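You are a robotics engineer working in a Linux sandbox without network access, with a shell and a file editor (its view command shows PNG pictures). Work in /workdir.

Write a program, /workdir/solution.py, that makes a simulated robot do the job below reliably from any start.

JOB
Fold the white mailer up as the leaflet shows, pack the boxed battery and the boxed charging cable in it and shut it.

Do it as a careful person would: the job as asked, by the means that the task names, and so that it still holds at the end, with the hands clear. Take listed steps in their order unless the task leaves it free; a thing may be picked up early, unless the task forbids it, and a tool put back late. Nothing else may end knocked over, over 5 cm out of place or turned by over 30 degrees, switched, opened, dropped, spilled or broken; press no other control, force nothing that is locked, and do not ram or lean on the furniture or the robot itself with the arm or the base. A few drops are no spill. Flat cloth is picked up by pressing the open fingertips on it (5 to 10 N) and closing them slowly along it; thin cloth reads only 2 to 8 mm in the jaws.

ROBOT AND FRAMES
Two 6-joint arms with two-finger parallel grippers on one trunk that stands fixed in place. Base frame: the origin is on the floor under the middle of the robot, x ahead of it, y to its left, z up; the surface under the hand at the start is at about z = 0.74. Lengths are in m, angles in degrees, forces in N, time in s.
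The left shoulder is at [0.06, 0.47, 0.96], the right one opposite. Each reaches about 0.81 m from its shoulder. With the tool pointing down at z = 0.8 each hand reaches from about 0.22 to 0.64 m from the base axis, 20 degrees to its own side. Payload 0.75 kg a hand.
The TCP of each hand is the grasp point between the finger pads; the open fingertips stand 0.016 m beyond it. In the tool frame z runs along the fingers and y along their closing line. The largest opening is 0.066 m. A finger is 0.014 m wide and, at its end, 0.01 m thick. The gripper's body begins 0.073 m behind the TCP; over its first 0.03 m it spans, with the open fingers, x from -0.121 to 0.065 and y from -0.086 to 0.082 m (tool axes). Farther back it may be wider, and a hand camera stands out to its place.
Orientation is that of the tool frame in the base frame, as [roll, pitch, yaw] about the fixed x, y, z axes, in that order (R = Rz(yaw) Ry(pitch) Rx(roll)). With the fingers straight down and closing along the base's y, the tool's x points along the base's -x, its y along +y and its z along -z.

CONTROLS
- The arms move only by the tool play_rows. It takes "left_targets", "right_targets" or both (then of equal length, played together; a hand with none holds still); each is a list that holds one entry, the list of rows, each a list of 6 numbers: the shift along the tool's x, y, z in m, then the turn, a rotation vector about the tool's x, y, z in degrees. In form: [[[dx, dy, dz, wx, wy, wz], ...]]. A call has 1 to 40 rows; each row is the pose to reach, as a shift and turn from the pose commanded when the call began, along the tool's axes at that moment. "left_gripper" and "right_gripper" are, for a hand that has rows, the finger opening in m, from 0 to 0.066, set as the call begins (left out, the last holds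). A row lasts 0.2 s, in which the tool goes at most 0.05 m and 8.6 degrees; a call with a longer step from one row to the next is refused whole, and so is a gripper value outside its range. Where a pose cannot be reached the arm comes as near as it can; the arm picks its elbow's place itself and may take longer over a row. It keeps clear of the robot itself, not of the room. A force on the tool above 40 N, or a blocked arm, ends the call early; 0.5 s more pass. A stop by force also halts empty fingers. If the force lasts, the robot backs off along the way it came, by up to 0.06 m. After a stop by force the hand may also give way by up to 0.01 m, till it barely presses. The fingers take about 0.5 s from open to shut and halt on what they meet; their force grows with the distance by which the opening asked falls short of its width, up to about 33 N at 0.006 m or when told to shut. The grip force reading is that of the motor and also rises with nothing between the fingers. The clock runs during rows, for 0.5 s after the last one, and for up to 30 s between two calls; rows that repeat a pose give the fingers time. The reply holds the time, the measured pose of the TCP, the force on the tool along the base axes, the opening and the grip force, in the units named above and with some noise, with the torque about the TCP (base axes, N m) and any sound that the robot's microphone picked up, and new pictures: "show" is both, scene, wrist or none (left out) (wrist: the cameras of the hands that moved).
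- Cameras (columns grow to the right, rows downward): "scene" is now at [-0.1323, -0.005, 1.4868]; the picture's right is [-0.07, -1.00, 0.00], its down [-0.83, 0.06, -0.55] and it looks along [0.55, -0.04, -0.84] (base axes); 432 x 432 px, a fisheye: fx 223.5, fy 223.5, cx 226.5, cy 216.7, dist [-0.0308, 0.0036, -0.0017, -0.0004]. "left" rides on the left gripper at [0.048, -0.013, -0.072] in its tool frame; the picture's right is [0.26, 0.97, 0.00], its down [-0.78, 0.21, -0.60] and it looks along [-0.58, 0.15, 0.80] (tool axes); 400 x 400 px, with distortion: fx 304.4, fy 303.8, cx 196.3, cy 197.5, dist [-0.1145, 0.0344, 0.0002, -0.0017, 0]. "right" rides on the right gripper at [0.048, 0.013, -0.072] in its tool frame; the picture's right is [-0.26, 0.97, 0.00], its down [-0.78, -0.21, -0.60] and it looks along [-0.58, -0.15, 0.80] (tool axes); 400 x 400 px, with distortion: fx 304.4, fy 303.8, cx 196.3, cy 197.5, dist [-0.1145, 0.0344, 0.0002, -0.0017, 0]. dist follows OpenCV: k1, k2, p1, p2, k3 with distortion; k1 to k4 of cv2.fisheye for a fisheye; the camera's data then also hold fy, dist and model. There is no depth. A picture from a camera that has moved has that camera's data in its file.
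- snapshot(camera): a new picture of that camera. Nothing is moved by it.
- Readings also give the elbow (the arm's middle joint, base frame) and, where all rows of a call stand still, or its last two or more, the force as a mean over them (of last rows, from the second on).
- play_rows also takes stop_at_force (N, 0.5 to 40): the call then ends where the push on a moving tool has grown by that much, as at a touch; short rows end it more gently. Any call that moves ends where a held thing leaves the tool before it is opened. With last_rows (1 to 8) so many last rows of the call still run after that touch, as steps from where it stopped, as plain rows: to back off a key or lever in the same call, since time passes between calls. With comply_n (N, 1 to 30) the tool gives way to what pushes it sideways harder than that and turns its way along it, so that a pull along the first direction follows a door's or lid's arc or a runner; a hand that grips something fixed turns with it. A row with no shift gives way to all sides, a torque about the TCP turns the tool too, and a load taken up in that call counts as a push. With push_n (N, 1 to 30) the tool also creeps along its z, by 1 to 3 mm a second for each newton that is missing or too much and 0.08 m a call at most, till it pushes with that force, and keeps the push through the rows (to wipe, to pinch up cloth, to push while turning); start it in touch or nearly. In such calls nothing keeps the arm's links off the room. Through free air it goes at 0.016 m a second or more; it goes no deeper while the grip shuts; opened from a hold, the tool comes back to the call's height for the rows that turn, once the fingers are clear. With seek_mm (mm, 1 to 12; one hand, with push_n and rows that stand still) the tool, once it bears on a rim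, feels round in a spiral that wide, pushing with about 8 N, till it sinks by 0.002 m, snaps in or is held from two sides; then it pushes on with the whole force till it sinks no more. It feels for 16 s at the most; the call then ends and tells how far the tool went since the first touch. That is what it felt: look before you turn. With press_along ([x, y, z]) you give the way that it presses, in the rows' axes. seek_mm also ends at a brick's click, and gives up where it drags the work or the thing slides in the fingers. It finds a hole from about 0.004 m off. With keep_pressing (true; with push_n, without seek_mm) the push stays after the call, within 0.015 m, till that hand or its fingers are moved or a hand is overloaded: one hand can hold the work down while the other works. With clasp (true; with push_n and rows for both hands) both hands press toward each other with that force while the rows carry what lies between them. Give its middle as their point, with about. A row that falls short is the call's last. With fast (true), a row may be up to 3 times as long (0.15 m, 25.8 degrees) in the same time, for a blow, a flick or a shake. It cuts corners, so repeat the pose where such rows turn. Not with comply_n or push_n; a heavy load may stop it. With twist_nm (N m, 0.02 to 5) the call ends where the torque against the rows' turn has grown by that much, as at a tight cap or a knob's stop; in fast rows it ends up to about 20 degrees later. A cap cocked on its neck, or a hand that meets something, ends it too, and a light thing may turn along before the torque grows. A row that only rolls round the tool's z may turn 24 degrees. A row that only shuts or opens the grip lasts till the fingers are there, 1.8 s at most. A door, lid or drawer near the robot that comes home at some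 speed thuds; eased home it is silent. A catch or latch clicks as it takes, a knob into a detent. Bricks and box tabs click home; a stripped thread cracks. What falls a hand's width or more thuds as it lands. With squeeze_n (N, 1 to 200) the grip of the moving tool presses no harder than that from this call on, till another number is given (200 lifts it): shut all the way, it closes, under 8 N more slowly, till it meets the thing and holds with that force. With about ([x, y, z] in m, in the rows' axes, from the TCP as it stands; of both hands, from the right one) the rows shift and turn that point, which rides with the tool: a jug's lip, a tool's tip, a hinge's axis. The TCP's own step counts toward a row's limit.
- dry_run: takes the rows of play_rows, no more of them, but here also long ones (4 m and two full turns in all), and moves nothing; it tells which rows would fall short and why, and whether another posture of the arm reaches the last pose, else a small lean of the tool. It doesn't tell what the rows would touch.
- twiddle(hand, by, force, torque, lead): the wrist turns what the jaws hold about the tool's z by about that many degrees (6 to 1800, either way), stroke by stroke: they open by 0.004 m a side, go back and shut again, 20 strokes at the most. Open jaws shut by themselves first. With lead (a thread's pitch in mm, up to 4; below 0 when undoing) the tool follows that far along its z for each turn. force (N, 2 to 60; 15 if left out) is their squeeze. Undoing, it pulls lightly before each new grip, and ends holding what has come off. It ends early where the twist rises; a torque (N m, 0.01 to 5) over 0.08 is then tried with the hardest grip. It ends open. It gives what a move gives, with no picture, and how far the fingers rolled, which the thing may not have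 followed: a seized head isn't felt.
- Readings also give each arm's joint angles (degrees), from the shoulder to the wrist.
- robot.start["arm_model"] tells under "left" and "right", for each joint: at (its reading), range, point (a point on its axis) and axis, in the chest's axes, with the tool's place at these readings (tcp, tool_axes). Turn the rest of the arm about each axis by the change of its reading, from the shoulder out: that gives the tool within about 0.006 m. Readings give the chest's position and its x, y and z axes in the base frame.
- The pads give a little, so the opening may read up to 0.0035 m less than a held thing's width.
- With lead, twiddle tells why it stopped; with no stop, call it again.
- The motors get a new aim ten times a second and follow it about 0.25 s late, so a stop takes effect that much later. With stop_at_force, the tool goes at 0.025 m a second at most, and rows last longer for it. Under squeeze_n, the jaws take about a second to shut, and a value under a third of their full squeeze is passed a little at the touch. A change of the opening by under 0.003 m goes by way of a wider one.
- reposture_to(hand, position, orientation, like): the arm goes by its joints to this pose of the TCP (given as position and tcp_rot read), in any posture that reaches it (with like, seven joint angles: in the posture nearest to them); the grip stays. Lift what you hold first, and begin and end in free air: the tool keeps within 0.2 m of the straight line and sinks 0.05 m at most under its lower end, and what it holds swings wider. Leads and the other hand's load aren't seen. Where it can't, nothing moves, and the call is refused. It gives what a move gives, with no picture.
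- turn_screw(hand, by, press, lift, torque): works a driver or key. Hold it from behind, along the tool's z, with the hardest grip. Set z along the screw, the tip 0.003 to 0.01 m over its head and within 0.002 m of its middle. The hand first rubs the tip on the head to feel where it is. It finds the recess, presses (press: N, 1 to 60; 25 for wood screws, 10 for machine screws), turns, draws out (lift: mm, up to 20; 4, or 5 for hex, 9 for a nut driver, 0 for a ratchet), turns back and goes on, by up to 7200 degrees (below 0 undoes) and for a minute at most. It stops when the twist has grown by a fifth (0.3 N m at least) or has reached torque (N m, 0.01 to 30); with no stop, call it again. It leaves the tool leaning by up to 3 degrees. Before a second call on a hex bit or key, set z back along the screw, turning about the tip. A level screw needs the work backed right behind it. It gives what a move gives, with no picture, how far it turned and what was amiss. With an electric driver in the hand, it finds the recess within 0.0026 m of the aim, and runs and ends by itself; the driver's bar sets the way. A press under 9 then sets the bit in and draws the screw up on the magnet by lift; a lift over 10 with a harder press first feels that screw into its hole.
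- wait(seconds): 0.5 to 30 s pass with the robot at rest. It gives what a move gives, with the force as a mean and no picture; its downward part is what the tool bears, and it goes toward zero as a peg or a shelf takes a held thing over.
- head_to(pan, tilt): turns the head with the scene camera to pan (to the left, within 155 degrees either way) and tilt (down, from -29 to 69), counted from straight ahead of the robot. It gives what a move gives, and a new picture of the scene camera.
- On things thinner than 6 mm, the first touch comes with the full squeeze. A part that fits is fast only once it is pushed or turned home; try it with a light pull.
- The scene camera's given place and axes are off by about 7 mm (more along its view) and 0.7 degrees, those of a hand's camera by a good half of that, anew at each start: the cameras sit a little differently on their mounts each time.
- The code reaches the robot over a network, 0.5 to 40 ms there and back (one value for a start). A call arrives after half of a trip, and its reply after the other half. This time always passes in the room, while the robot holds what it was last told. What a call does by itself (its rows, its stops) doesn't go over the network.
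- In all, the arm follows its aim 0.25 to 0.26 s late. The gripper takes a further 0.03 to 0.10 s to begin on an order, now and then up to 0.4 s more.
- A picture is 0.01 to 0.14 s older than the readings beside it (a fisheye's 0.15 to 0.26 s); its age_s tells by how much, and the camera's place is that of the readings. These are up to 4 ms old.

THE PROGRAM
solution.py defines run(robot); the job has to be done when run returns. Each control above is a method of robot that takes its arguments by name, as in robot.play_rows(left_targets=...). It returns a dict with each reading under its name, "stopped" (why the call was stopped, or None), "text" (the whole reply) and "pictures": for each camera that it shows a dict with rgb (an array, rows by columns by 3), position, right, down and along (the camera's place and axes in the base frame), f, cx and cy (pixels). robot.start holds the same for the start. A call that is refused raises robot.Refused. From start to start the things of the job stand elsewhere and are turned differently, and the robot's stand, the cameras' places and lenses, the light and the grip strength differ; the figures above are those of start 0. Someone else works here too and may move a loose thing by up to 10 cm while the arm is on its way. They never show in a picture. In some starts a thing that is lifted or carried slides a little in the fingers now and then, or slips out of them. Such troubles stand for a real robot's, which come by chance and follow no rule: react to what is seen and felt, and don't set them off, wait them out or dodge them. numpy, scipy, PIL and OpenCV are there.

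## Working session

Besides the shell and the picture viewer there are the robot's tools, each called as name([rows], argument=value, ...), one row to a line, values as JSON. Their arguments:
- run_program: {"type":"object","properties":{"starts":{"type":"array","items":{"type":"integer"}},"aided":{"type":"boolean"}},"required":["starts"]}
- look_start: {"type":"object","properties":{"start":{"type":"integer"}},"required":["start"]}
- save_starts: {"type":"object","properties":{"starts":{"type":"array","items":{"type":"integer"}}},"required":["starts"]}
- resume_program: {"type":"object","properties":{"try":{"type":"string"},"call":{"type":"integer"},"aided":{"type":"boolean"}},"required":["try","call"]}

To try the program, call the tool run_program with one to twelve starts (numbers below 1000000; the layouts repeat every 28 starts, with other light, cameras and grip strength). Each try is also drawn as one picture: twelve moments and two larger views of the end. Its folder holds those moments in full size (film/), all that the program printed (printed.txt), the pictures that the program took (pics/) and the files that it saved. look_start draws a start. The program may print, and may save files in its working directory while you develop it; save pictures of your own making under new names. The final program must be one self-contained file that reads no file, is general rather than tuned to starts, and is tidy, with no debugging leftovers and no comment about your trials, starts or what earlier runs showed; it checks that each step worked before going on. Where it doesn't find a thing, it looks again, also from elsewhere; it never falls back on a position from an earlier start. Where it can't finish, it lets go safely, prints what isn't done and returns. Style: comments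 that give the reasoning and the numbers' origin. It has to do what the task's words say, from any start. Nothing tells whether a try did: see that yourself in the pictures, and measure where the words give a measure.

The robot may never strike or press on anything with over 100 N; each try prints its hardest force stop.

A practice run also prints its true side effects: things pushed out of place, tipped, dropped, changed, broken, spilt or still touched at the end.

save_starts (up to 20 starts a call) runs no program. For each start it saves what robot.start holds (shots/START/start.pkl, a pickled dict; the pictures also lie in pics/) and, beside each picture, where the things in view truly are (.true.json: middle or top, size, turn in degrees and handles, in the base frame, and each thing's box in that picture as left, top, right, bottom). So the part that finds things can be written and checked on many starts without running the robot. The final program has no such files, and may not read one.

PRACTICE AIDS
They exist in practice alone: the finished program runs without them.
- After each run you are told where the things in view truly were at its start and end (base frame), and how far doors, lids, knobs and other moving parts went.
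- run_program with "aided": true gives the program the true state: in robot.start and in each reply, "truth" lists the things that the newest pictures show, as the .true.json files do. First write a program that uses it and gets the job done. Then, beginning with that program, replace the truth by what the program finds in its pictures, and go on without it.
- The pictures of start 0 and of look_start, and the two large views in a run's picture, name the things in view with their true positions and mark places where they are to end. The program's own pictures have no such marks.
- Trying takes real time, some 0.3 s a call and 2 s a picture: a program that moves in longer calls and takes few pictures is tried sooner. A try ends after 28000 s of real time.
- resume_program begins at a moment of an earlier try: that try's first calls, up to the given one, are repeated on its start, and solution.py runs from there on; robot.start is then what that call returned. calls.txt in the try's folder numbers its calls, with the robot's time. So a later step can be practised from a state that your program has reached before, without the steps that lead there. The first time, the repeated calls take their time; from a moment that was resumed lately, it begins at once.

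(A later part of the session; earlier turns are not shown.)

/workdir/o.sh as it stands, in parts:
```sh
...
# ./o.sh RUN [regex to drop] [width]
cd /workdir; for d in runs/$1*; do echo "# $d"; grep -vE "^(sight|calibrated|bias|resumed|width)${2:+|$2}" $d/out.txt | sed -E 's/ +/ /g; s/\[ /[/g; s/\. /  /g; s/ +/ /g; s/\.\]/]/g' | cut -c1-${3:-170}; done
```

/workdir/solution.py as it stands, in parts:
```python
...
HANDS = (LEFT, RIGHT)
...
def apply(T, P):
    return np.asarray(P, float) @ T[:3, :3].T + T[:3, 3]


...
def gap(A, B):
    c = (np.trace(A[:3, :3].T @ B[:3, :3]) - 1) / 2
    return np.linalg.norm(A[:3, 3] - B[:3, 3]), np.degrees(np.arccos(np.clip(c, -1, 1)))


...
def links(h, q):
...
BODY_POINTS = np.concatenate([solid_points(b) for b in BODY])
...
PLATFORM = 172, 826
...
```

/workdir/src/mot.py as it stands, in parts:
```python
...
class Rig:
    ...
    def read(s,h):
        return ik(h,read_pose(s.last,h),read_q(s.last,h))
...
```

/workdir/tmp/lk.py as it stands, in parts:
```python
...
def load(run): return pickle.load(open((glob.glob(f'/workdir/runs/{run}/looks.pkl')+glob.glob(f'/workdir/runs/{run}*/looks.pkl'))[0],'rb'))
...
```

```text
truly, at the start (base frame, m): white mailer middle [0.35, 0.007, 0.741], turned -124.0 degrees; boxed battery middle [0.399, -0.312, 0.748], turned 23.0 degrees; white mailer inside top [0.353, 0.005, 0.742], turned -124.0 degrees; boxed charging cable middle [0.253, 0.338, 0.749], turned -25.0 degrees; white mailer left inner wall middle [0.451, 0.159, 0.741], turned to 0.0 degrees (shut 90.0, open 0.0); white mailer left wall top middle [0.434, 0.133, 0.741], turned to 0.0 degrees (shut 90.0, open 0.0); white mailer left front ear middle [0.345, 0.145, 0.741], turned to -0.0 degrees (shut 90.0, open 0.0);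 white mailer left outer wall middle [0.416, 0.107, 0.741], turned to -0.0 degrees (shut 90.0, open 0.0); white mailer right back ear middle [0.354, -0.131, 0.741], turned to 0.0 degrees (shut 90.0, open 0.0); white mailer right wall top middle [0.265, -0.118, 0.741], turned to 0.0 degrees (shut 90.0, open 0.0); white mailer right outer wall middle [0.283, -0.092, 0.741], turned to -0.0 degrees (shut 90.0, open 0.0); white mailer right inner wall middle [0.248, -0.144, 0.741], turned to 0.0 degrees (shut 90.0, open 0.0); white mailer right lid wing middle [0.429, -0.171, 0.741], turned to 0.0 degrees (shut 90.0, open 0.0); white mailer left back ear middle [0.479, 0.055, 0.741], turned to 0.0 degrees (shut 90.0, open 0.0); white mailer back wall middle [0.418, -0.039, 0.741], turned to -0.0 degrees (shut 90.0, open 0.0); white mailer right front ear middle [0.22, -0.041, 0.741], turned to -0.0 degrees (shut 90.0, open 0.0)
truly, at the end (base frame, m): replacement screen middle [0.305, -0.483, 0.754], turned -90.0 degrees; purple phone middle [0.305, -0.575, 0.757], turned -90.0 degrees; pressure plate middle [0.465, -0.483, 0.757], turned -90.0 degrees; folded blue t-shirt middle [0.405, 0.596, 0.769], turned -89.0 degrees; phone board middle [0.385, -0.575, 0.746], turned -90.0 degrees; folded blue t-shirt middle [0.411, 0.588, 0.749], turned -91.0 degrees; foam pad middle [0.465, -0.575, 0.755], turned -90.0 degrees; bed pad middle [0.305, -0.667, 0.755], turned -90.0 degrees; end stop middle [0.43, -0.669, 0.76], turned -90.0 degrees; white mailer left outer wall middle [0.327, 0.082, 0.77], turned to 89.5 degrees (shut 90.0, open 0.0); white mailer left back ear middle [0.36, 0.086, 0.771], turned to 89.4 degrees (shut 90.0, open 0.0); white mailer left lid wing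 middle [0.336, 0.073, 0.776], turned to 96.5 degrees (shut 90.0, open 0.0); end stop middle [0.498, -0.669, 0.76], turned -90.0 degrees; white mailer lid middle [0.35, -0.006, 0.797], turned to 97.6 degrees (shut 90.0, open 0.0); white mailer front wall middle [0.29, -0.016, 0.77], turned to 89.8 degrees (shut 90.0, open 0.0); white mailer tuck flap middle [0.295, -0.015, 0.77], turned to 81.3 degrees (shut 90.0, open 0.0)
truly, parts that move: white mailer left inner wall turns from 90 (shut) to 0 (open) degrees: 0 at the start, 0 to 107.7 on the way, 89.6 at the end; white mailer left wall top turns from 90 (shut) to 0 (open) degrees: 0 at the start, -0.2 to 103.1 on the way, 89.7 at the end; white mailer left front ear turns from 90 (shut) to 0 (open) degrees: -0 at the start, -23.8 to 149 on the way, 89.5 at the end; white mailer left outer wall turns from 90 (shut) to 0 (open) degrees: -0 at the start, -0 to 90.5 on the way, 89.5 at the end; white mailer right back ear turns from 90 (shut) to 0 (open) degrees: 0 at the start, -20.9 to 150.5 on the way, 89.4 at the end; white mailer right wall top turns from 90 (shut) to 0 (open) degrees: 0 at the start, -0.6 to 103.2 on the way, 89.6 at the end; white mailer right outer wall turns from 90 (shut) to 0 (open) degrees: -0 at the start, -3.3 to 90.5 on the way, 89.5 at the end; white mailer right inner wall turns from 90 (shut) to 0 (open) degrees: 0 at the start, 0 to 107.6 on the way, 89.7 at the end

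start 38: the program ran to its end; ended at 992 s after 481 calls; force stops 0; side effects: none; picture: runs/077_start38/film.png
truly, at the start (base frame, m): white mailer middle [0.405, -0.083, 0.741], turned -123.0 degrees; boxed battery middle [0.5, -0.357, 0.748], turned 164.0 degrees; white mailer inside top [0.408, -0.085, 0.742], turned -123.0 degrees; boxed charging cable middle [0.536, 0.292, 0.749], turned 81.0 degrees; white mailer left front ear middle [0.397, 0.055, 0.741], turned to -0.0 degrees (shut 90.0, open 0.0); white mailer front wall middle [0.336, -0.039, 0.741], turned to 0.0 degrees (shut 90.0, open 0.0); white mailer left wall top middle [0.487, 0.044, 0.741], turned to 0.0 degrees (shut 90.0, open 0.0); white mailer left outer wall middle [0.47, 0.018, 0.741], turned to -0.0 degrees (shut 90.0, open 0.0); white mailer left inner wall middle [0.503, 0.07, 0.741], turned to 0.0 degrees (shut 90.0, open 0.0); white mailer right back ear middle [0.412, -0.221, 0.741], turned to 0.0 degrees (shut 90.0, open 0.0); white mailer right inner wall middle [0.306, -0.236, 0.741], turned to 0.0 degrees (shut 90.0, open 0.0); white mailer right wall top middle [0.323, -0.21, 0.741], turned to 0.0 degrees (shut 90.0, open 0.0); white mailer right lid wing middle [0.487, -0.26, 0.741], turned to 0.0 degrees (shut 90.0, open 0.0); white mailer right outer wall middle [0.339, -0.184, 0.741], turned to -0.0 degrees (shut 90.0, open 0.0); white mailer left back ear middle [0.533, -0.033, 0.741], turned to 0.0 degrees (shut 90.0, open 0.0); white mailer right front ear middle [0.276, -0.133, 0.741], turned to -0.0 degrees (shut 90.0, open 0.0)
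truly, at the end (base frame, m): replacement screen middle [0.355, -0.533, 0.754], turned -90.0 degrees; folded blue t-shirt middle [0.455, 0.546, 0.769], turned -89.0 degrees; folded blue t-shirt middle [0.461, 0.538, 0.749], turned -91.0 degrees; purple phone middle [0.355, -0.625, 0.757], turned -90.0 degrees; pressure plate middle [0.515, -0.533, 0.757], turned -90.0 degrees; phone board middle [0.435, -0.625, 0.746], turned -90.0 degrees; white mailer left wall top middle [0.347, 0.081, 0.799], turned to 88.3 degrees (shut 90.0, open 0.0); white mailer left outer wall middle [0.347, 0.083, 0.77], turned to 89.5 degrees (shut 90.0, open 0.0); foam pad middle [0.515, -0.625, 0.755], turned -90.0 degrees; white mailer left lid wing middle [0.351, 0.073, 0.777], turned to 94.9 degrees (shut 90.0, open 0.0); white mailer left back ear middle [0.379, 0.08, 0.77], turned to 89.4 degrees (shut 90.0, open 0.0); bed pad middle [0.355, -0.717, 0.755], turned -90.0 degrees; end stop middle [0.48, -0.719, 0.76], turned -90.0 degrees; white mailer lid middle [0.352, -0.008, 0.799], turned to 94.0 degrees (shut 90.0, open 0.0)
truly, parts that move: white mailer left front ear turns from 90 (shut) to 0 (open) degrees: -0 at the start, -19.9 to 148.7 on the way, 89.5 at the end; white mailer front wall turns from 90 (shut) to 0 (open) degrees: 0 at the start, 0 to 146.6 on the way, 89.8 at the end; white mailer left wall top turns from 90 (shut) to 0 (open) degrees: 0 at the start, 0 to 102.3 on the way, 88.3 at the end; white mailer left outer wall turns from 90 (shut) to 0 (open) degrees: -0 at the start, -0.5 to 90.5 on the way, 89.5 at the end; white mailer left inner wall turns from 90 (shut) to 0 (open) degrees: 0 at the start, 0 to 108.7 on the way, 91 at the end; white mailer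 right back ear turns from 90 (shut) to 0 (open) degrees: 0 at the start, -17.8 to 146.1 on the way, 89.4 at the end; white mailer right inner wall turns from 90 (shut) to 0 (open) degrees: 0 at the start, 0 to 109.4 on the way, 90.4 at the end; white mailer right wall top turns from 90 (shut) to 0 (open) degrees: 0 at the start, -0.5 to 102.6 on the way, 89 at the end

start 44: the program ran to its end; ended at 1072 s after 544 calls; force stops 0; side effects: none; picture: runs/077_start44/film.png
truly, at the start (base frame, m): white mailer middle [0.311, -0.053, 0.741], turned -81.0 degrees; boxed battery middle [0.417, -0.309, 0.748], turned -11.0 degrees; white mailer inside top [0.315, -0.053, 0.742], turned -81.0 degrees; boxed charging cable middle [0.273, 0.239, 0.749], turned 72.0 degrees; white mailer left outer wall middle [0.292, 0.065, 0.741], turned to -0.0 degrees (shut 90.0, open 0.0); white mailer left wall top middle [0.287, 0.096, 0.741], turned to 0.0 degrees (shut 90.0, open 0.0); white mailer left front ear middle [0.214, 0.044, 0.741], turned to -0.0 degrees (shut 90.0, open 0.0); white mailer left inner wall middle [0.282, 0.126, 0.741], turned to 0.0 degrees (shut 90.0, open 0.0); white mailer left back ear middle [0.373, 0.07, 0.741], turned to 0.0 degrees (shut 90.0, open 0.0); white mailer front wall middle [0.23, -0.066, 0.741], turned to 0.0 degrees (shut 90.0, open 0.0); white mailer back wall middle [0.393, -0.04, 0.741], turned to -0.0 degrees (shut 90.0, open 0.0); white mailer right inner wall middle [0.34, -0.233, 0.741], turned to 0.0 degrees (shut 90.0, open 0.0); white mailer right wall top middle [0.335, -0.203, 0.741], turned to 0.0 degrees (shut 90.0, open 0.0); white mailer right outer wall middle [0.33, -0.172,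 0.741], turned to -0.0 degrees (shut 90.0, open 0.0); white mailer left lid wing middle [0.458, 0.075, 0.741], turned to 0.0 degrees (shut 90.0, open 0.0); white mailer right back ear middle [0.409, -0.151, 0.741], turned to 0.0 degrees (shut 90.0, open 0.0)
truly, at the end (base frame, m): replacement screen middle [0.305, -0.533, 0.754], turned -90.0 degrees; folded blue t-shirt middle [0.405, 0.546, 0.769], turned -89.0 degrees; folded blue t-shirt middle [0.411, 0.538, 0.749], turned -91.0 degrees; pressure plate middle [0.465, -0.533, 0.757], turned -90.0 degrees; purple phone middle [0.305, -0.625, 0.757], turned -90.0 degrees; phone board middle [0.385, -0.625, 0.746], turned -90.0 degrees; foam pad middle [0.465, -0.625, 0.755], turned -90.0 degrees; bed pad middle [0.305, -0.717, 0.755], turned -90.0 degrees; white mailer left back ear middle [0.339, 0.076, 0.771], turned to 89.4 degrees (shut 90.0, open 0.0); white mailer left outer wall middle [0.307, 0.068, 0.77], turned to 89.5 degrees (shut 90.0, open 0.0); white mailer left lid wing middle [0.316, 0.062, 0.775], turned to 90.4 degrees (shut 90.0, open 0.0); end stop middle [0.43, -0.719, 0.76], turned -90.0 degrees; white mailer front wall middle [0.283, -0.037, 0.769], turned to 83.4 degrees (shut 90.0, open 0.0); white mailer tuck flap middle [0.291, -0.034, 0.769], turned to 80.0 degrees (shut 90.0, open 0.0); white mailer lid middle [0.344, -0.016, 0.797], turned to 98.7 degrees (shut 90.0, open 0.0); end stop middle [0.498, -0.719, 0.76], turned -90.0 degrees
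truly, parts that move: white mailer left outer wall turns from 90 (shut) to 0 (open) degrees: -0 at the start, -0 to 90.5 on the way, 89.5 at the end; white mailer left wall top turns from 90 (shut) to 0 (open) degrees: 0 at the start, 0 to 103 on the way, 86.7 at the end; white mailer left front ear turns from 90 (shut) to 0 (open) degrees: -0 at the start, -27.7 to 147.4 on the way, 89.4 at the end; white mailer left inner wall turns from 90 (shut) to 0 (open) degrees: 0 at the start, 0 to 107.9 on the way, 92.6 at the end; white mailer left back ear turns from 90 (shut) to 0 (open) degrees: 0 at the start, -72.7 to 147.7 on the way, 89.4 at the end; white mailer front wall turns from 90 (shut) to 0 (open) degrees: 0 at the start, 0 to 149.4 on the way, 83.4 at the end; white mailer back wall turns from 90 (shut) to 0 (open) degrees: -0 at the start, -0.1 to 102.6 on the way, 83.6 at the end; white mailer right inner wall turns from 90 (shut) to 0 (open) degrees: 0 at the start, 0 to 108.3 on the way, 92.6 at the end
```

```bash
cd /workdir; for d in runs/077*; do echo "# $d"; sed -n '/^== 10/,$p' $d/out.txt | grep -vE "^(sight|==)" | sed -E 's/ +/ /g; s/\[ /[/g; s/\. /  /g; s/ +/ /g; s/\.\]/]/g; s/share //; s/ n [0-9]+ doubt [0-9.]+//' | cut -c1-130; done
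```

```text
# runs/077_start30
L 453 0.88 moved [-1.2 0.4 0.4] err [0.6 -0.1 -0 ] front=90/85
T 459 pinch w1.1 off [-1.2 -0.2 0.4] [-2 -1 -6] Lw=98
T 465 tuck peak w1.1 off [-1 0.6 -0.1] [-0 0 -0] tilt 2 lid=1 tuck=100
L 473 0.93 moved [0.4 0.3 -0.1] err [0.5 -0.1 0.3] front=90/85 lid=-1/-0 tuck=58/85
L 479 0.96 moved [-1.3 -0.1 -0.2] err [1 -0.2 0.2] front=90/85 tuck=58/85
T 485 lid 66 off [-0.8 0.1 -0.2] [-2 -1 4] lid=67 tuck=110
T 490 pressed off [-1 0.2 -0.1] [1 -1 -0] lid=93 tuck=86
L 496 0.93 moved [-1 0 -0.2] err [1 -0.4 0.1] front=90/85 lid=94/94 tuck=86/86
T 501 packed off [-1 0.1 -0.2] 
# runs/077_start31
L 453 0.81 moved [-2.9 -0.8 0.3] err [1.5 -0 0.8] 
T 459 pinch w1.1 off [-1.7 0 -0.8] [-3 -2 -7] Lw=92
T 465 tuck peak w1.1 off [-2.1 0.3 -0.6] [-1 1 1] tilt 1 tuck=100
L 473 0.88 moved [-3 -0.2 -0.1] err [1.1 0.3 1.3] lid=1/0 tuck=58/55
L 479 0.82 moved [-3.7 -0.5 -0.3] err [1.5 0.6 1.3] tuck=58/54
HANDS 482 16
T 485 lid 66 off [-0.6 -0.8 -1.5] [-1 -1 3] lid=68 tuck=107
T 490 pressed off [-1.4 -1.1 -1.3] [1 -2 -0] lid=94 tuck=85
L 496 0.93 moved [-1.4 -1.6 -1.3] err [1.9 0.2 0.1] lid=94/94 tuck=85/86
T 501 packed off [-1.8 0 -0.2] 
# runs/077_start32
L 418 0.85 moved [-1.1 0.1 0.6] err [1.7 -0.3 -0.3] front=90/83
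T 424 pinch w1.0 off [-1.9 0.4 0.2] [-2 -0 -6] Lw=92
T 430 tuck peak w1.0 off [-1 -0.5 0.4] [1 -0 1] back=86 lid=1 tuck=99
L 438 0.92 moved [-0.3 -0.5 0.3] err [0.7 -0.3 0.3] front=90/84 lid=1/0 tuck=57/56
L 444 0.92 moved [-1.1 0.1 -0.2] err [0.8 -0.2 0.2] front=90/84
T 450 lid 66 off [-0.3 0.2 -0.3] [-1 -2 4] lid=67 tuck=108
T 455 pressed off [-0.8 -0.7 -0.2] [0 -1 0] lid=94 tuck=86
L 461 0.98 moved [-0.8 -0.8 -0.2] err [1.5 -0.4 -0.4] front=90/84 lid=94/94 tuck=86/86
T 466 packed off [-1.6 0.4 0.5] 
# runs/077_start33
L 423 0.89 moved [-1.1 -1 1.4] err [-0.4 0.8 -0.6] 
T 429 pinch w1.3 off [0.3 -0.8 0.7] [-2 -1 -7] lid=1 tuck=-0 Lw=92
T 435 tuck peak w1.3 off [0.8 -0.9 0.6] [-0 1 -1] tuck=99
T 445 pinch w5.4 off [3.1 -5.8 6.9] [-2 -0 -5] tilt 12 front=83 back=83 lid=25 tuck=43 Lt=87 Rw=109
L 457 0.40 moved [0.1 -11.5 23 ] err [0.8 2.3 -3 ] front=83/89 lid=12/-0 tuck=45/85 Lt=84/90 Li=95/90 Rt=84/90 Ri=95/90
L 460 0.19 moved [0.1 -11.5 23 ] err [4.9 7.9 -19.3] front=83/89 back=83/88 lid=12/2 tuck=45/85 Lt=84/90 Li=95/90 Rt=84/90 Ri=95/9
TROUBLE 461 Failed('the mailer has been moved') ['shut_lid:1362', 'look:932']
T 462 trouble off [0.7 6 0.4] lid=12 tuck=45 Lt=84 Li=95 Rw=94 Rt=84 Ri=95
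T 474 pinch w2.2 off [3.6 7.7 5.4] [-2 -1 1] tilt 3 lid=16 Rw=101
call 479 ["right hand out of reach, approached as far as the arm can: row 1 (row 1: the arm can't take that pose from thi"]
RESYNC 1 12.136710192381562 4.326680216604125
L 488 0.86 moved [11.9 3.2 5.8] err [-0.3 0.3 -0.9] front=83/89 back=83/87 lid=13/6 tuck=46/50 Lt=84/90 Li=95/90 Rt=84/90 Ri=95/90
L 495 0.80 moved [-2.9 -1.7 1.9] err [-0.9 -0.2 -0.8] front=83/89 back=83/87 lid=13/7 tuck=46/50 Lt=84/90 Li=95/90 Rt=84/90 Ri=95/
HANDS 498 18
T 501 lid 66 off [2.7 1.3 1 ] [-2 -2 1] lid=74 tuck=95
T 506 pressed off [0.8 -1.2 0.8] [2 -4 -4] tilt 1 lid=99 tuck=80
L 512 0.89 moved [1.4 -0.7 1.2] err [-0.4 0.7 -1 ] front=83/89 lid=99/94 tuck=80/86 Lt=84/90 Li=95/90 Rt=84/90 Ri=95/90
T 517 packed off None Rw=94
# runs/077_start37
L 440 0.84 moved [-1.2 -1.2 0.4] err [0.5 0.7 -0.1] front=90/84
T 446 pinch w1.4 off [-0.9 -0.7 0.1] [-3 -2 -6] tuck=-0 Lw=97
T 452 tuck peak w1.4 off [-0.4 -1.3 0 ] [-1 -1 -1] lid=1 tuck=99
T 462 pinch w2.3 off [1.9 -6 2.4] [-3 -0 -5] front=84 back=84 tuck=50 Rw=101
L 474 0.74 moved [-5.2 -6.9 9.1] err [1.8 1 -0.5] lid=-1/0 tuck=50/55
L 480 0.88 moved [-2.1 -1.2 0.5] err [0.5 0.7 0.6] 
HANDS 483 16
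T 486 lid 66 off [2 -0.9 -1 ] [-2 -2 1] front=90 lid=73 tuck=98 Rw=92
T 491 pressed off [-0.4 -3.4 -0.7] [1 -2 -2] tilt 2 lid=98 tuck=81
L 497 0.97 moved [0.4 -3.1 -0.2] err [1.5 0.9 -0.1] lid=98/94 tuck=81/86
T 502 packed off [-1.6 -1.1 0 ] ('battery', ([45.6, -4.2, 10 ]), 0)
# runs/077_start38
L 433 0.90 moved [-0.8 -0.1 0.1] err [-0.3 -0.1 0.6] 
T 439 pinch w1.0 off [0.1 0.2 -0.5] [-2 -1 -7] lid=1 tuck=-0 Lw=95
T 445 tuck peak w1.0 off [1.2 1.4 -0.9] [-0 0 -1] tuck=100
L 453 0.93 moved [1.1 -0.2 -1 ] err [-0.7 -0.3 0.9] lid=1/0 tuck=58/85
L 459 0.91 moved [-0.7 0.2 -0.2] err [-0.9 -0.5 0.9] tuck=58/85
HANDS 462 17
T 465 lid 66 off [2.1 -0.2 -1 ] [-0 -1 2] lid=68 tuck=106
T 470 pressed off [1.1 -0.8 -0.9] [1 -2 -2] lid=94 tuck=85
L 476 0.98 moved [1.1 -1 -1 ] err [-0.4 -0.3 0.6] lid=94/94 tuck=85/86
T 481 packed off [0.4 0.1 -0.6] 
# runs/077_start42
L 476 0.76 moved [-2.8 -1.2 0.2] err [1.5 1.5 0.3] 
T 482 pinch w1.5 off [-2.4 -2.2 0.3] [-2 -1 -6] Lw=94
T 488 tuck peak w1.5 off [0.5 -3.2 -0.5] [1 0 1] lid=2 tuck=98
L 496 0.84 moved [0.8 -4 -0 ] err [1.8 1.2 0.5] lid=1/1 tuck=56/85
L 502 0.86 moved [-2.2 -1.3 -0.3] err [1.8 1.4 0.5] tuck=56/85
HANDS 505 18
T 508 lid 66 off [-0.9 -1.4 -0.7] [-1 -1 3] lid=66 tuck=112
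T 513 pressed off [-1.9 -2.6 -0.7] [1 -2 -2] lid=94 tuck=85
L 519 0.84 moved [-1.6 -2.2 -0.5] err [1.9 1.9 -0.2] lid=95/94 tuck=84/86
T 524 packed off [-1.8 -1.5 0.1] 
# runs/077_start43
L 449 0.86 moved [-0.6 -0.8 0 ] err [-1.3 0.6 0.9] front=90/85
T 455 pinch w1.1 off [1.3 -0.6 -0.9] [-3 -1 -6] lid=1 tuck=-1 Lw=93
T 461 tuck peak w1.1 off [3.2 -1.8 -1 ] [-1 -1 -1] tuck=98
L 469 0.96 moved [3.4 -3.9 -1 ] err [-1.2 0.7 1.1] front=90/85 lid=2/0 tuck=57/85
L 475 0.94 moved [-0.5 -1.1 -0.7] err [-1.3 0.5 1.4] front=90/85 tuck=57/85
HANDS 478 17
T 481 lid 66 off [2.1 -0.2 -1.3] [-2 -2 3] lid=67 tuck=105
T 486 pressed off [1.4 -1.2 -0.7] [1 -1 -2] lid=94 tuck=85
L 492 0.95 moved [1.4 -1.2 -0.7] err [-1 0.7 0.9] front=90/85 lid=94/94 tuck=85/86
T 497 packed off [1 -0.6 -0.9] 
# runs/077_start44
L 479 0.89 moved [-1.6 -2.6 1.8] err [-1.3 2.1 -0.3] front=90/84
T 485 pinch w1.4 off [1.4 -2.1 0.3] [-4 -2 -7] Lw=90
T 491 tuck peak w1.4 off [1.1 -1.6 -0.2] [-0 1 -1] tuck=100
T 501 pinch w3.2 off [1.3 -5.4 3.9] [-3 -1 -5] tilt 10 front=83 back=83 lid=19 tuck=49 Rw=113
L 513 0.18 moved [-3.4 -17.7 17.1] err [4.8 16.2 -15.7] front=83/89 back=83/87 lid=7/0 tuck=46/54 Lt=87/90 Rt=87/90
L 516 0.87 moved [-3.4 -17.7 17.1] err [0.8 2.9 -1 ] front=83/89 back=83/90 lid=7/0 tuck=46/55 Lt=87/90 Rt=87/90
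L 522 0.80 moved [-1.9 -3.1 2 ] err [-1.9 1.2 -0.4] front=83/89 back=83/89 lid=8/0 tuck=46/55 Lt=87/90 Rt=87/90
HANDS 525 16
T 528 lid 66 off [2.1 -1 0.3] [-2 -0 2] lid=70 tuck=104 Lt=87 Rw=96
T 533 pressed off [-0.2 -2.9 1.4] [3 -2 -6] lid=99 tuck=80
L 539 0.91 moved [-0.4 -2.7 1.4] err [-0.9 2.1 -0.3] front=83/89 lid=99/94 tuck=80/86 Lt=87/90 Rt=87/90
T 544 packed off [1.3 -1.8 0.2] Rt=87
# runs/077_start46
L 429 0.87 moved [-1.8 -0.3 1.1] err [-0.1 -0.3 -0.1] front=89/86
T 435 pinch w1.3 off [-0 0.3 0.1] [-3 -1 -6] Lw=93
T 441 tuck peak w1.3 off [1.2 0.6 -0.1] [-1 0 -0] lid=0 tuck=100
T 451 pinch w1.4 off [2.1 -4.2 3.6] [-3 -0 -5] tilt 6 front=83 back=83 lid=17 tuck=47 Rw=118
L 463 0.73 moved [-10.4 -15.7 14.9] err [0.6 0.9 -0.8] front=84/89 back=84/89 lid=10/0 tuck=46/51
L 469 0.72 moved [-2.9 -1.5 1.8] err [0.9 0.5 -1.1] front=84/89 back=84/90 lid=10/0 tuck=46/52
HANDS 472 17
T 475 lid 66 off [-0.7 -0.3 1.1] [-0 -0 1] lid=71 tuck=109 Rw=96
T 480 pressed off [-1.8 -1.3 1.1] [1 -2 -4] lid=99 tuck=80
L 486 0.92 moved [-1.8 -1.4 1.1] err [1.1 1 -0.7] front=84/89 lid=98/94 tuck=80/86
T 491 packed off [-1.1 -0.9 0.7] 
# runs/077_start63
L 459 0.75 moved [0.3 -0.6 -0.2] err [-1.6 0.8 0.9] 
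T 465 pinch w0.9 off [1.7 -0.7 -0.9] [-2 -1 -6] lid=1 tuck=-0 Lw=96
T 471 tuck peak w0.9 off [3.2 -1.3 -0 ] [-0 -0 -2] tuck=98
L 479 0.82 moved [2.8 -2.8 -0.1] err [-1.9 0.7 1.3] lid=2/0 tuck=57/56
L 485 0.85 moved [-0.3 -0.8 -0.2] err [-1.9 0.6 1.3] 
HANDS 488 17
T 491 lid 66 off [1.8 -0.6 -1.2] [-1 -1 2] lid=65 tuck=107
T 496 pressed off [0.8 -1.5 -1.3] [1 -2 -3] lid=93 tuck=86
L 502 0.78 moved [1 -1.6 -1.2] err [-1.8 0.1 1.2] lid=93/94 tuck=86/86
T 507 packed off [2.1 -0.1 -1.2] 
# runs/077_start67
L 461 0.67 moved [-1.1 -2.2 0.8] err [1.7 1.6 -0 ] 
T 467 pinch w1.1 off [-3.2 -2.7 1 ] [-3 -3 -8] tuck=0 Lw=95
T 473 tuck peak w1.1 off [-1.8 -3 -0.2] [0 1 0] lid=1 tuck=100
L 481 0.80 moved [-0.8 -4.6 -0.1] err [1.2 1.6 0.2] lid=1/0 tuck=58/55
L 487 0.58 moved [-2.2 -1.7 0 ] err [1.1 1.7 0.7] 
HANDS 490 17
T 493 lid 66 off [0.4 -1.6 -0.9] [-2 -0 5] lid=64 tuck=110
T 498 pressed off [-0 -2.2 -1 ] [0 -1 -2] tilt 1 lid=94 tuck=85
L 504 0.63 moved [-0.1 -2.3 -0.9] err [1.5 1.5 -0.1] lid=94/94 tuck=85/86
T 509 packed off [-1.1 -1.4 0.2] 
```

```bash
cd /workdir; export OMP_NUM_THREADS=1; cat > tmp/dr.py <<'E'
import pickle,glob,sys,numpy as np
for d in sorted(glob.glob(f'/workdir/runs/{sys.argv[1]}*')):
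    o=[]
    for k in range(2,14):
        try: j=pickle.load(open(f'{d}/ck_{k}.pkl','rb'))[2]
        except Exception: break
        o.append('%d:%d,%d,%d'%(k,*np.round(j['place']-j['home'])))
    print(d[-7:],int(j['home'][0]),' '.join(o))
E
python3 tmp/dr.py 077; for s in 33 46; do sed -n '/^== 8/,/^== 10/p' runs/077_start$s/out.txt | sed -E 's/ +/ /g; s/\[ /[/g; s/\. /  /g; s/ +/ /g; s/\.\]/]/g; s/share //; s/ n [0-9]+ doubt [0-9.]+//' | cut -c1-130; done; grep -c . runs/077*/out.txt | head -3; grep -hE "TROUBLE|FAIL|RESYNC|^call" runs/077*/out.txt | grep -v "click, click" | cut -c1-150
```

```text
start30 359 2:1,3,-2 3:1,0,-2 4:-2,2,-1 5:-2,0,-1 6:-1,2,-1 7:-1,2,-1 8:-3,1,-1 9:-7,5,-2 10:-10,3,0 11:-10,3,0 12:-10,2,0
start31 345 2:0,-3,1 3:2,-4,1 4:-2,-3,2 5:0,-6,1 6:-1,-4,1 7:0,-3,1 8:1,-6,1 9:-2,-2,1 10:-4,-4,1 11:-6,-4,2 12:-9,-6,3
start32 355 2:-5,3,-2 3:-6,2,-2 4:-8,6,-1 5:-11,5,-1 6:-9,5,0 7:-10,4,0 8:-12,4,-1 9:-14,6,-1 10:-8,1,0 11:-8,1,1 12:-7,-2,1
start33 345 2:-5,0,1 3:-5,-3,1 4:-8,-1,2 5:-10,-2,3 6:-10,2,3 7:-10,2,3 8:-10,-2,2 9:-12,-2,2 10:-14,1,3 11:-15,0,4 12:9,2,6
start37 347 2:0,2,-1 3:0,2,-1 4:-5,3,0 5:-8,0,0 6:-7,2,0 7:-8,2,0 8:-8,1,-1 9:-13,4,-1 10:-14,5,0 11:-15,4,0 12:-3,-9,10
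start38 357 2:3,-1,-1 3:6,-3,-1 4:-1,-2,-1 5:0,-6,-1 6:-2,-4,-1 7:-2,-4,-1 8:-1,-7,-1 9:-4,-3,-2 10:-9,-2,-1 11:-10,-3,0 12:-11,-5,0
start42 345 2:-3,-1,-1 3:-2,-3,-1 4:-8,-2,0 5:-19,-6,0 6:1,3,0 7:1,3,0 8:-1,0,-1 9:-3,4,-2 10:-3,4,0 11:-4,4,0 12:-1,1,0
start43 362 2:1,-4,1 3:1,-5,1 4:-4,-4,2 5:-2,-5,2 6:-3,-2,2 7:-3,-1,2 8:-2,-3,2 9:-7,-3,2 10:-9,-5,3 11:-11,-5,4 12:-10,-9,5
start44 349 2:-2,-4,2 3:0,-7,1 4:-5,-6,3 5:-6,-11,3 6:-9,-7,3 7:-9,-8,3 8:-7,-10,3 9:-11,-7,3 10:-10,-7,3 11:-13,-7,4 12:-8,-17,19
start46 351 2:2,-2,-2 3:0,-3,-2 4:-5,-1,-1 5:-6,-4,0 6:-8,-2,0 7:-8,-2,0 8:-8,-3,-1 9:-10,0,-1 10:-13,-1,0 11:-15,-2,1 12:-13,-16,15
start63 349 2:1,-2,0 3:3,-4,0 4:-3,-4,1 5:-3,-6,0 6:-4,-5,-1 7:-4,-5,-1 8:-4,-7,-1 9:-9,-3,-2 10:-13,-4,-2 11:-14,-3,-1 12:-17,-7,1
start67 359 2:-1,3,-1 3:0,3,-1 4:-4,5,0 5:-5,4,0 6:-4,6,0 7:-5,4,0 8:-5,4,0 9:-8,7,-1 10:-10,8,-1 11:-10,7,0 12:-9,3,0
== 8 fold the right wing call 355 t 755.1 real 1489
L 358 0.80 moved [0.4 2.7 0.7] err [-0 -2.6 -0.6] Rw=0/0
T 364 pinch w1.3 off [0 2.6 0.6] [1 -4 3] Rbe=89
T 373 peak ('wing', 1) off [-2.5 4.1 0.3] [-0 0 -3] lid=-1 tuck=1 Rw=161
L 383 0.73 moved [-2.6 4 0.4] err [-1.9 -2.6 -0.8] Rw=94/95
L 386 0.84 moved [-2.6 4 0.4] err [0.7 -4.2 -1.1] Rw=94/94
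== 9 fold the left wing call 386 t 808.8 real 1576
L 391 0.89 moved [-0.6 4.3 1 ] err [-0.6 0.9 -0.4] Lw=1/0
T 397 pinch w1.3 off [0.1 -1.3 0.7] [-2 -3 0] Rw=94
T 406 peak ('wing', -1) off [-0.6 -3.4 1 ] [-0 1 -1] Lw=156
L 416 0.88 moved [-0.5 -3.4 1 ] err [-0.2 0.5 -0.5] Lw=92/93
== 10 bend the tuck flap call 416 t 866.5 real 1671
== 8 fold the right wing call 364 t 790.7 real 1533
L 367 0.85 moved [0.6 1.5 0 ] err [-0.3 -1.4 -0 ] front=90/85 Rw=0/0
T 373 pinch w1.2 off [-0.2 1.6 -0.2] [1 -3 1] Ri=90
T 382 peak ('wing', 1) off [-2.1 4.4 -0.3] [0 1 -1] lid=-2 tuck=1 Rw=164
L 392 0.75 moved [-1.9 4.7 -0.3] err [-0.1 -1.7 0 ] front=90/86 Rw=96/94
== 9 fold the left wing call 392 t 842.5 real 1618
L 397 0.88 moved [0 1.6 0 ] err [0.1 0.4 0.2] front=90/86 Lw=1/0
T 403 pinch w1.2 off [-0.3 -0.4 -0.2] [-2 -3 0] Rw=96
T 412 peak ('wing', -1) off [-3.2 -3.3 0.7] [-1 -0 -2] Lw=159
L 422 0.85 moved [-3.3 -3.4 0.9] err [0.1 0.4 -0.1] front=89/86 Lw=93/93
== 10 bend the tuck flap call 422 t 901.3 real 1705
runs/077_start30/out.txt:120
runs/077_start31/out.txt:122
runs/077_start32/out.txt:106
call 220 ['stopped in row 3 (left hand): the held thing left the tool; the commanded pose is now the measured one']
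RESYNC -1 4.133825693765626 0.1866082515589906
call 307 ['stopped in row 3 (right hand): the held thing left the tool; the commanded pose is now the measured one']
RESYNC -1 4.000900440216129 0.5556396009540818
call 222 ['stopped in row 4 (left hand): the held thing left the tool; the commanded pose is now the measured one']
call 307 ['stopped in row 3 (right hand): the held thing left the tool; the commanded pose is now the measured one']
call 190 ['stopped in row 3 (left hand): the held thing left the tool; the commanded pose is now the measured one']
call 275 ['stopped in row 3 (right hand): the held thing left the tool; the commanded pose is now the measured one']
call 6 ["left hand out of reach, approached as far as the arm can: row 15 (row 15: the arm would meet the robot's body;"]
RESYNC -1 11.71808308822918 2.5563355718696656
call 7 ["stopped (left hand): the arm was blocked (hand on the robot's body); the commanded pose is now the measured on"]
RESYNC -1 14.229232964844623 2.375867109247762
RESYNC 1 4.543235621687308 0.42746176576829265
call 196 ['stopped in row 3 (left hand): the held thing left the tool; the commanded pose is now the measured one']
TROUBLE 461 Failed('the mailer has been moved') ['shut_lid:1362', 'look:932']
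call 479 ["right hand out of reach, approached as far as the arm can: row 1 (row 1: the arm can't take that pose from thi"]
RESYNC 1 12.136710192381562 4.326680216604125
RESYNC -1 4.356931234199165 0.18801668316927156
call 287 ['stopped in row 1 (right hand): the held thing left the tool; the commanded pose is now the measured one']
RESYNC -1 4.197324432000416 0.47971207041028635
call 206 ['stopped in row 4 (left hand): the held thing left the tool; the commanded pose is now the measured one']
call 291 ['stopped in row 3 (right hand): the held thing left the tool; the commanded pose is now the measured one']
call 227 ['stopped in row 2 (left hand): the held thing left the tool; the commanded pose is now the measured one']
call 329 ['stopped in row 4 (right hand): the held thing left the tool; the commanded pose is now the measured one']
RESYNC -1 4.886364689920741 0.3443627890296014
RESYNC -1 4.216793176497924 0.4339441963204053
call 6 ["left hand out of reach, approached as far as the arm can: row 13 (row 13: the arm would meet the robot's body;"]
RESYNC -1 13.312675248527531 1.5199546989888244
call 8 ["left hand out of reach, approached as far as the arm can: row 1 (row 1: the arm would meet the robot's body; s"]
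RESYNC -1 6.752276839123205 0.9487398376172483
RESYNC 1 4.2805751487521295 0.15848640363407923
RESYNC -1 4.13819124922486 0.5342062367656683
RESYNC 1 4.22718632182232 0.49928083992984124
RESYNC -1 4.352635555392694 0.44496068058421206
call 274 ['stopped in row 3 (right hand): the held thing left the tool; the commanded pose is now the measured one']
RESYNC 1 7.792966305500267 1.4430057308387116
RESYNC -1 4.351373809710268 0.5503638171445534
call 228 ['stopped in row 4 (left hand): the held thing left the tool; the commanded pose is now the measured one']
call 313 ['stopped in row 3 (right hand): the held thing left the tool; the commanded pose is now the measured one']
RESYNC -1 4.50678302844113 0.4978272620418016
call 222 ['stopped in row 3 (left hand): the held thing left the tool; the commanded pose is now the measured one']
RESYNC -1 4.087652079723883 0.33545548131621405
```

```bash
cd /workdir; export OMP_NUM_THREADS=1; grep -E "robot's body" runs/07[4567]*/out.txt | cut -c1-75; cat > tmp/sv.py <<'E'
import sys,pickle,glob
exec(open('/workdir/solution.py').read())
np.set_printoptions(precision=0,suppress=True,linewidth=200)
for f in sorted(glob.glob('/workdir/runs/07[4567]*/log.pkl')):
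    L=pickle.load(open(f,'rb'))
    for i,e in enumerate(L[:60]):
        if "robot's body" in e['r']['text']:
            print(f[14:25],e['n'],e['name'],[l for l in e['r']['text'].split('\n') if "robot's body" in l][0][:330])
            for k in (i-1,i):
                r=L[k]['r']; print('   ',np.array(r['left_position'])*1000,np.array(r['left_tcp_rot']),np.array(r['left_joint angles']),L[k]['arm'][-1]['q'],r['left_wrist_force'])
E
python3 tmp/sv.py | head -40
```

```text
runs/074_start0/out.txt:call 7 ["left hand out of reach, approached as far 
runs/074_start0/out.txt:call 8 ["stopped (left hand): the arm was blocked (
runs/074_start16/out.txt:call 7 ["left hand out of reach, approached as far
runs/075_start0/out.txt:call 7 ["left hand out of reach, approached as far 
runs/076_start41/out.txt:call 6 ["left hand out of reach, approached as far
runs/076_start41/out.txt:call 7 ["stopped (left hand): the arm was blocked 
runs/077_start33/out.txt:call 6 ["left hand out of reach, approached as far
runs/077_start33/out.txt:call 7 ["stopped (left hand): the arm was blocked 
runs/077_start44/out.txt:call 6 ["left hand out of reach, approached as far
runs/077_start44/out.txt:call 8 ["left hand out of reach, approached as far
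074_start0/ 7 play_rows left hand out of reach, approached as far as the arm can: row 7 (row 7: the arm would meet the robot's body; short by 0.004 m and 1.0 degrees)
    [378. 163. 866.] [161. -26.  18.] [ 51.  13.   0. 119. -39.  25. -82.] [ 51.  13. 119. -39.  25. -82.] [10.7, -12.3, -5.2]
    [324.  10. 867.] [-158.  -50.  -17.] [ 78.  42.   0.  79. -58.  71. -82.] [ 80.  45.  76. -59.  74. -82.] [-3.4, 20.8, 5.5]
074_start0/ 8 reposture_to stopped (left hand): the arm was blocked (hand on the robot's body); the commanded pose is now the measured one
    [324.  10. 867.] [-158.  -50.  -17.] [ 78.  42.   0.  79. -58.  71. -82.] [ 80.  45.  76. -59.  74. -82.] [-3.4, 20.8, 5.5]
    [323.   6. 869.] [-157.  -51.  -18.] [ 78.  43.   0.  78. -59.  72. -82.] [ 80.  45.  76. -59.  74. -82.] [3.2, -20.3, 2.0]
074_start16 7 play_rows left hand out of reach, approached as far as the arm can: row 7 (row 7: the arm would meet the robot's body; short by 0.003 m and 1.0 degrees)
    [300.  75. 947.] [-160.  -43.  -48.] [  73.    9.    0.  113.  -59.   42. -107.] [  73.    9.  113.  -58.   43. -108.] [6.0, -14.4, -2.5]
    [257. -53. 876.] [-153.  -51.  -22.] [ 86.  53.   0.  58. -56.  84. -89.] [ 87.  54.  57. -55.  85. -87.] [1.0, 25.4, 6.6]
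075_start0/ 7 play_rows left hand out of reach, approached as far as the arm can: row 7 (row 7: the arm would meet the robot's body; short by 0.004 m and 1.0 degrees)
    [378. 163. 866.] [161. -26.  18.] [ 51.  13.   0. 119. -39.  24. -83.] [ 51.  13. 119. -39.  25. -82.] [10.6, -12.4, -5.2]
    [325.  10. 867.] [-158.  -50.  -17.] [ 78.  42.   0.  79. -58.  71. -82.] [ 80.  45.  76. -59.  74. -82.] [-3.4, 20.1, 5.2]
076_start41 6 play_rows left hand out of reach, approached as far as the arm can: row 14 (row 14: the arm would meet the robot's body; short by 0.009 m and 3.0 degrees)
    [441. 166. 908.] [154. -12.   8.] [  34.   16.    0.  104.   20.   36. -156.] [  34.   16.  104.   20.   36. -156.] [-12.4, 9.2, 1.9]
    [300.  29. 861.] [-155.  -47.  -18.] [ 80.  40.   0.  84. -55.  72. -82.] [ 82.  41.  83. -59.  75. -78.] [-2.1, 20.3, 5.7]
076_start41 7 reposture_to stopped (left hand): the arm was blocked (hand on the robot's body); the commanded pose is now the measured one
    [300.  29. 861.] [-155.  -47.  -18.] [ 80.  40.   0.  84. -55.  72. -82.] [ 82.  41.  83. -59.  75. -78.] [-2.1, 20.3, 5.7]
    [299.  27. 863.] [-155.  -48.  -18.] [ 80.  40.   0.  84. -56.  73. -81.] [ 82.  41.  83. -59.  75. -78.] [-1.0, -2.4, 1.8]
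077_start33 6 play_rows left hand out of reach, approached as far as the arm can: row 15 (row 15: the arm would meet the robot's body; short by 0.008 m and 2.0 degrees)
    [426. 145. 909.] [154. -12.   8.] [  38.   16.    0.  104.   18.   35. -150.] [  38.   16.  104.   18.   35. -150.] [-11.8, 9.3, -0.4]
    [283.  -1. 871.] [-154.  -49.  -20.] [ 83.  44.   0.  76. -56.  77. -83.] [ 84.  45.  75. -58.  78. -80.] [-0.6, 21.0, 9.5]
077_start33 7 reposture_to stopped (left hand): the arm was blocked (hand on the robot's body); the commanded pose is now the measured one
    [283.  -1. 871.] [-154.  -49.  -20.] [ 83.  44.   0.  76. -56.  77. -83.] [ 84.  45.  75. -58.  78. -80.] [-0.6, 21.0, 9.5]
    [282.  -3. 872.] [-153.  -50.  -21.] [ 83.  44.   0.  76. -57.  77. -83.] [ 84.  45.  75. -58.  78. -80.] [1.0, -12.5, 2.0]
077_start44 6 play_rows left hand out of reach, approached as far as the arm can: row 13 (row 13: the arm would meet the robot's body; short by 0.005 m and 1.0 degrees)
    [423.  76. 908.] [154. -12.   7.] [  45.   23.    0.   92.   11.   37. -138.] [  45.   23.   93.   11.   37. -138.] [-11.3, 12.1, 1.3]
    [283. -73. 873.] [-154.  -50.  -21.] [ 84.  60.   0.  44. -55.  87. -95.] [ 85.  61.  43. -56.  88. -93.] [-0.3, 32.9, 7.6]
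077_start44 8 play_rows left hand out of reach, approached as far as the arm can: row 1 (row 1: the arm would meet the robot's body; short by 0.006 m and 1.0 degrees)
    [279. -76. 877.] [-153.  -52.  -21.] [ 84.  61.   0.  42. -56.  88. -96.] [ 85.  61.  43. -56.  88. -93.] [0.8, 33.1, 9.3]
    [279. -77. 878.] [-153.  -52.  -21.] [ 84.  61.   0.  42. -56.  88. -96.] [ 85.  61.  43. -56.  88. -93.] [3.5, -1.4, 10.5]
```

```bash
cd /workdir; export OMP_NUM_THREADS=1; cat > tmp/sv.py <<'E'
import sys,pickle,glob
exec(open('/workdir/solution.py').read())
np.set_printoptions(precision=0,suppress=True,linewidth=200)
rows=[]
for f in sorted(glob.glob('/workdir/runs/07[4567]*/log.pkl')):
    L=pickle.load(open(f,'rb'))
    for i,e in enumerate(L[:24]):
      for h in HANDS:
        if e['name']=='play_rows' and e['n']<22 and gap(e['arm'][h]['command'],L[i-1]['arm'][h]['command'])[0]>20:
            q=e['arm'][h]['q']; el,wr,T=links(h,q); P=apply(T,BODY_POINTS); d=np.hypot(*np.maximum(P[:,::2]-PLATFORM,0).T)
            rows.append((wr[0],"robot's body" in e['r']['text'],h,round(d.min()),P[d.argmin()],P[P[:,0].argmin()],wr,el))
rows.sort(key=lambda r:r[5][0])
for r in rows[:26]: print(*r[1:])
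E
python3 tmp/sv.py | head -40
```

```text
False 1 59 [139.  73. 885.] [  46.   82. 1012.] [  98.   81. 1035.] [  78. -207. 1116.]
True -1 0 [116. -21. 823.] [ 51. -46. 977.] [ 90. -88. 978.] [  75.  192. 1086.]
False 1 59 [145.  54. 885.] [  52.   63. 1012.] [ 104.   62. 1035.] [  81. -220. 1135.]
False 1 59 [146. 100. 885.] [  53.  109. 1012.] [ 105.  108. 1035.] [  82. -188. 1077.]
False 1 59 [148.  92. 885.] [  55.  101. 1012.] [ 107.  100. 1035.] [  83. -194. 1089.]
False 1 59 [152.  80. 885.] [  59.   89. 1012.] [ 111.   88. 1035.] [  85. -202. 1105.]
False -1 63 [ 98. 198. 889.] [ 59. 163. 938.] [ 111.  202. 1060.] [  70.  420. 1262.]
False 1 59 [152.  81. 885.] [  59.   90. 1012.] [ 112.   89. 1035.] [  85. -202. 1105.]
False 1 59 [ 120. -119.  885.] [  64. -166. 1037.] [ 118. -155. 1052.] [  77. -376. 1251.]
False -1 70 [141. -30. 896.] [  68.   38. 1032.] [ 122.   38. 1052.] [  86.  292. 1207.]
False 1 23 [145.  98. 849.] [  70.   55. 1006.] [ 118.   83. 1017.] [  88. -202. 1105.]
True -1 0 [135. -44. 823.] [ 70. -70. 977.] [ 109. -111.  978.] [  85.  179. 1051.]
False -1 70 [144. -27. 896.] [  71.   41. 1032.] [ 124.   40. 1052.] [  86.  294. 1209.]
False 1 28 [133.  78. 854.] [  71.   61. 1010.] [ 126.   66. 1025.] [  91. -214. 1125.]
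False 1 59 [127.   1. 885.] [  71.  -46. 1037.] [ 125.  -34. 1052.] [  87. -289. 1206.]
True -1 0 [138.  26. 823.] [ 73.   1. 977.] [112. -41. 978.] [  86.  217. 1130.]
False 1 28 [136.  31. 854.] [  74.   15. 1010.] [ 129.   20. 1025.] [  92. -244. 1163.]
False -1 70 [148.  63. 896.] [  75.  131. 1032.] [ 128.  131. 1052.] [  83.  357. 1243.]
False 1 116 [ 164. -210.  942.] [  75. -185. 1084.] [ 125. -166. 1104.] [  72. -416. 1261.]
False 1 23 [151. 122. 849.] [  76.   79. 1006.] [ 124.  108. 1017.] [  91. -186. 1069.]
False 1 28 [138.  71. 854.] [  76.   55. 1010.] [ 131.   60. 1025.] [  94. -218. 1131.]
False 1 23 [151. 122. 849.] [  76.   79. 1006.] [ 124.  108. 1017.] [  91. -186. 1069.]
False -1 107 [131. -90. 933.] [  77.  -88. 1092.] [ 132.  -94. 1104.] [  94.  203. 1106.]
False 1 116 [ 167. -163.  942.] [  77. -138. 1084.] [ 128. -120. 1104.] [  78. -376. 1251.]
False 1 116 [ 168. -202.  942.] [  78. -177. 1084.] [ 129. -158. 1104.] [  74. -409. 1259.]
False -1 63 [118. 110. 889.] [ 78.  74. 938.] [ 131.  113. 1060.] [  84.  349. 1240.]
```

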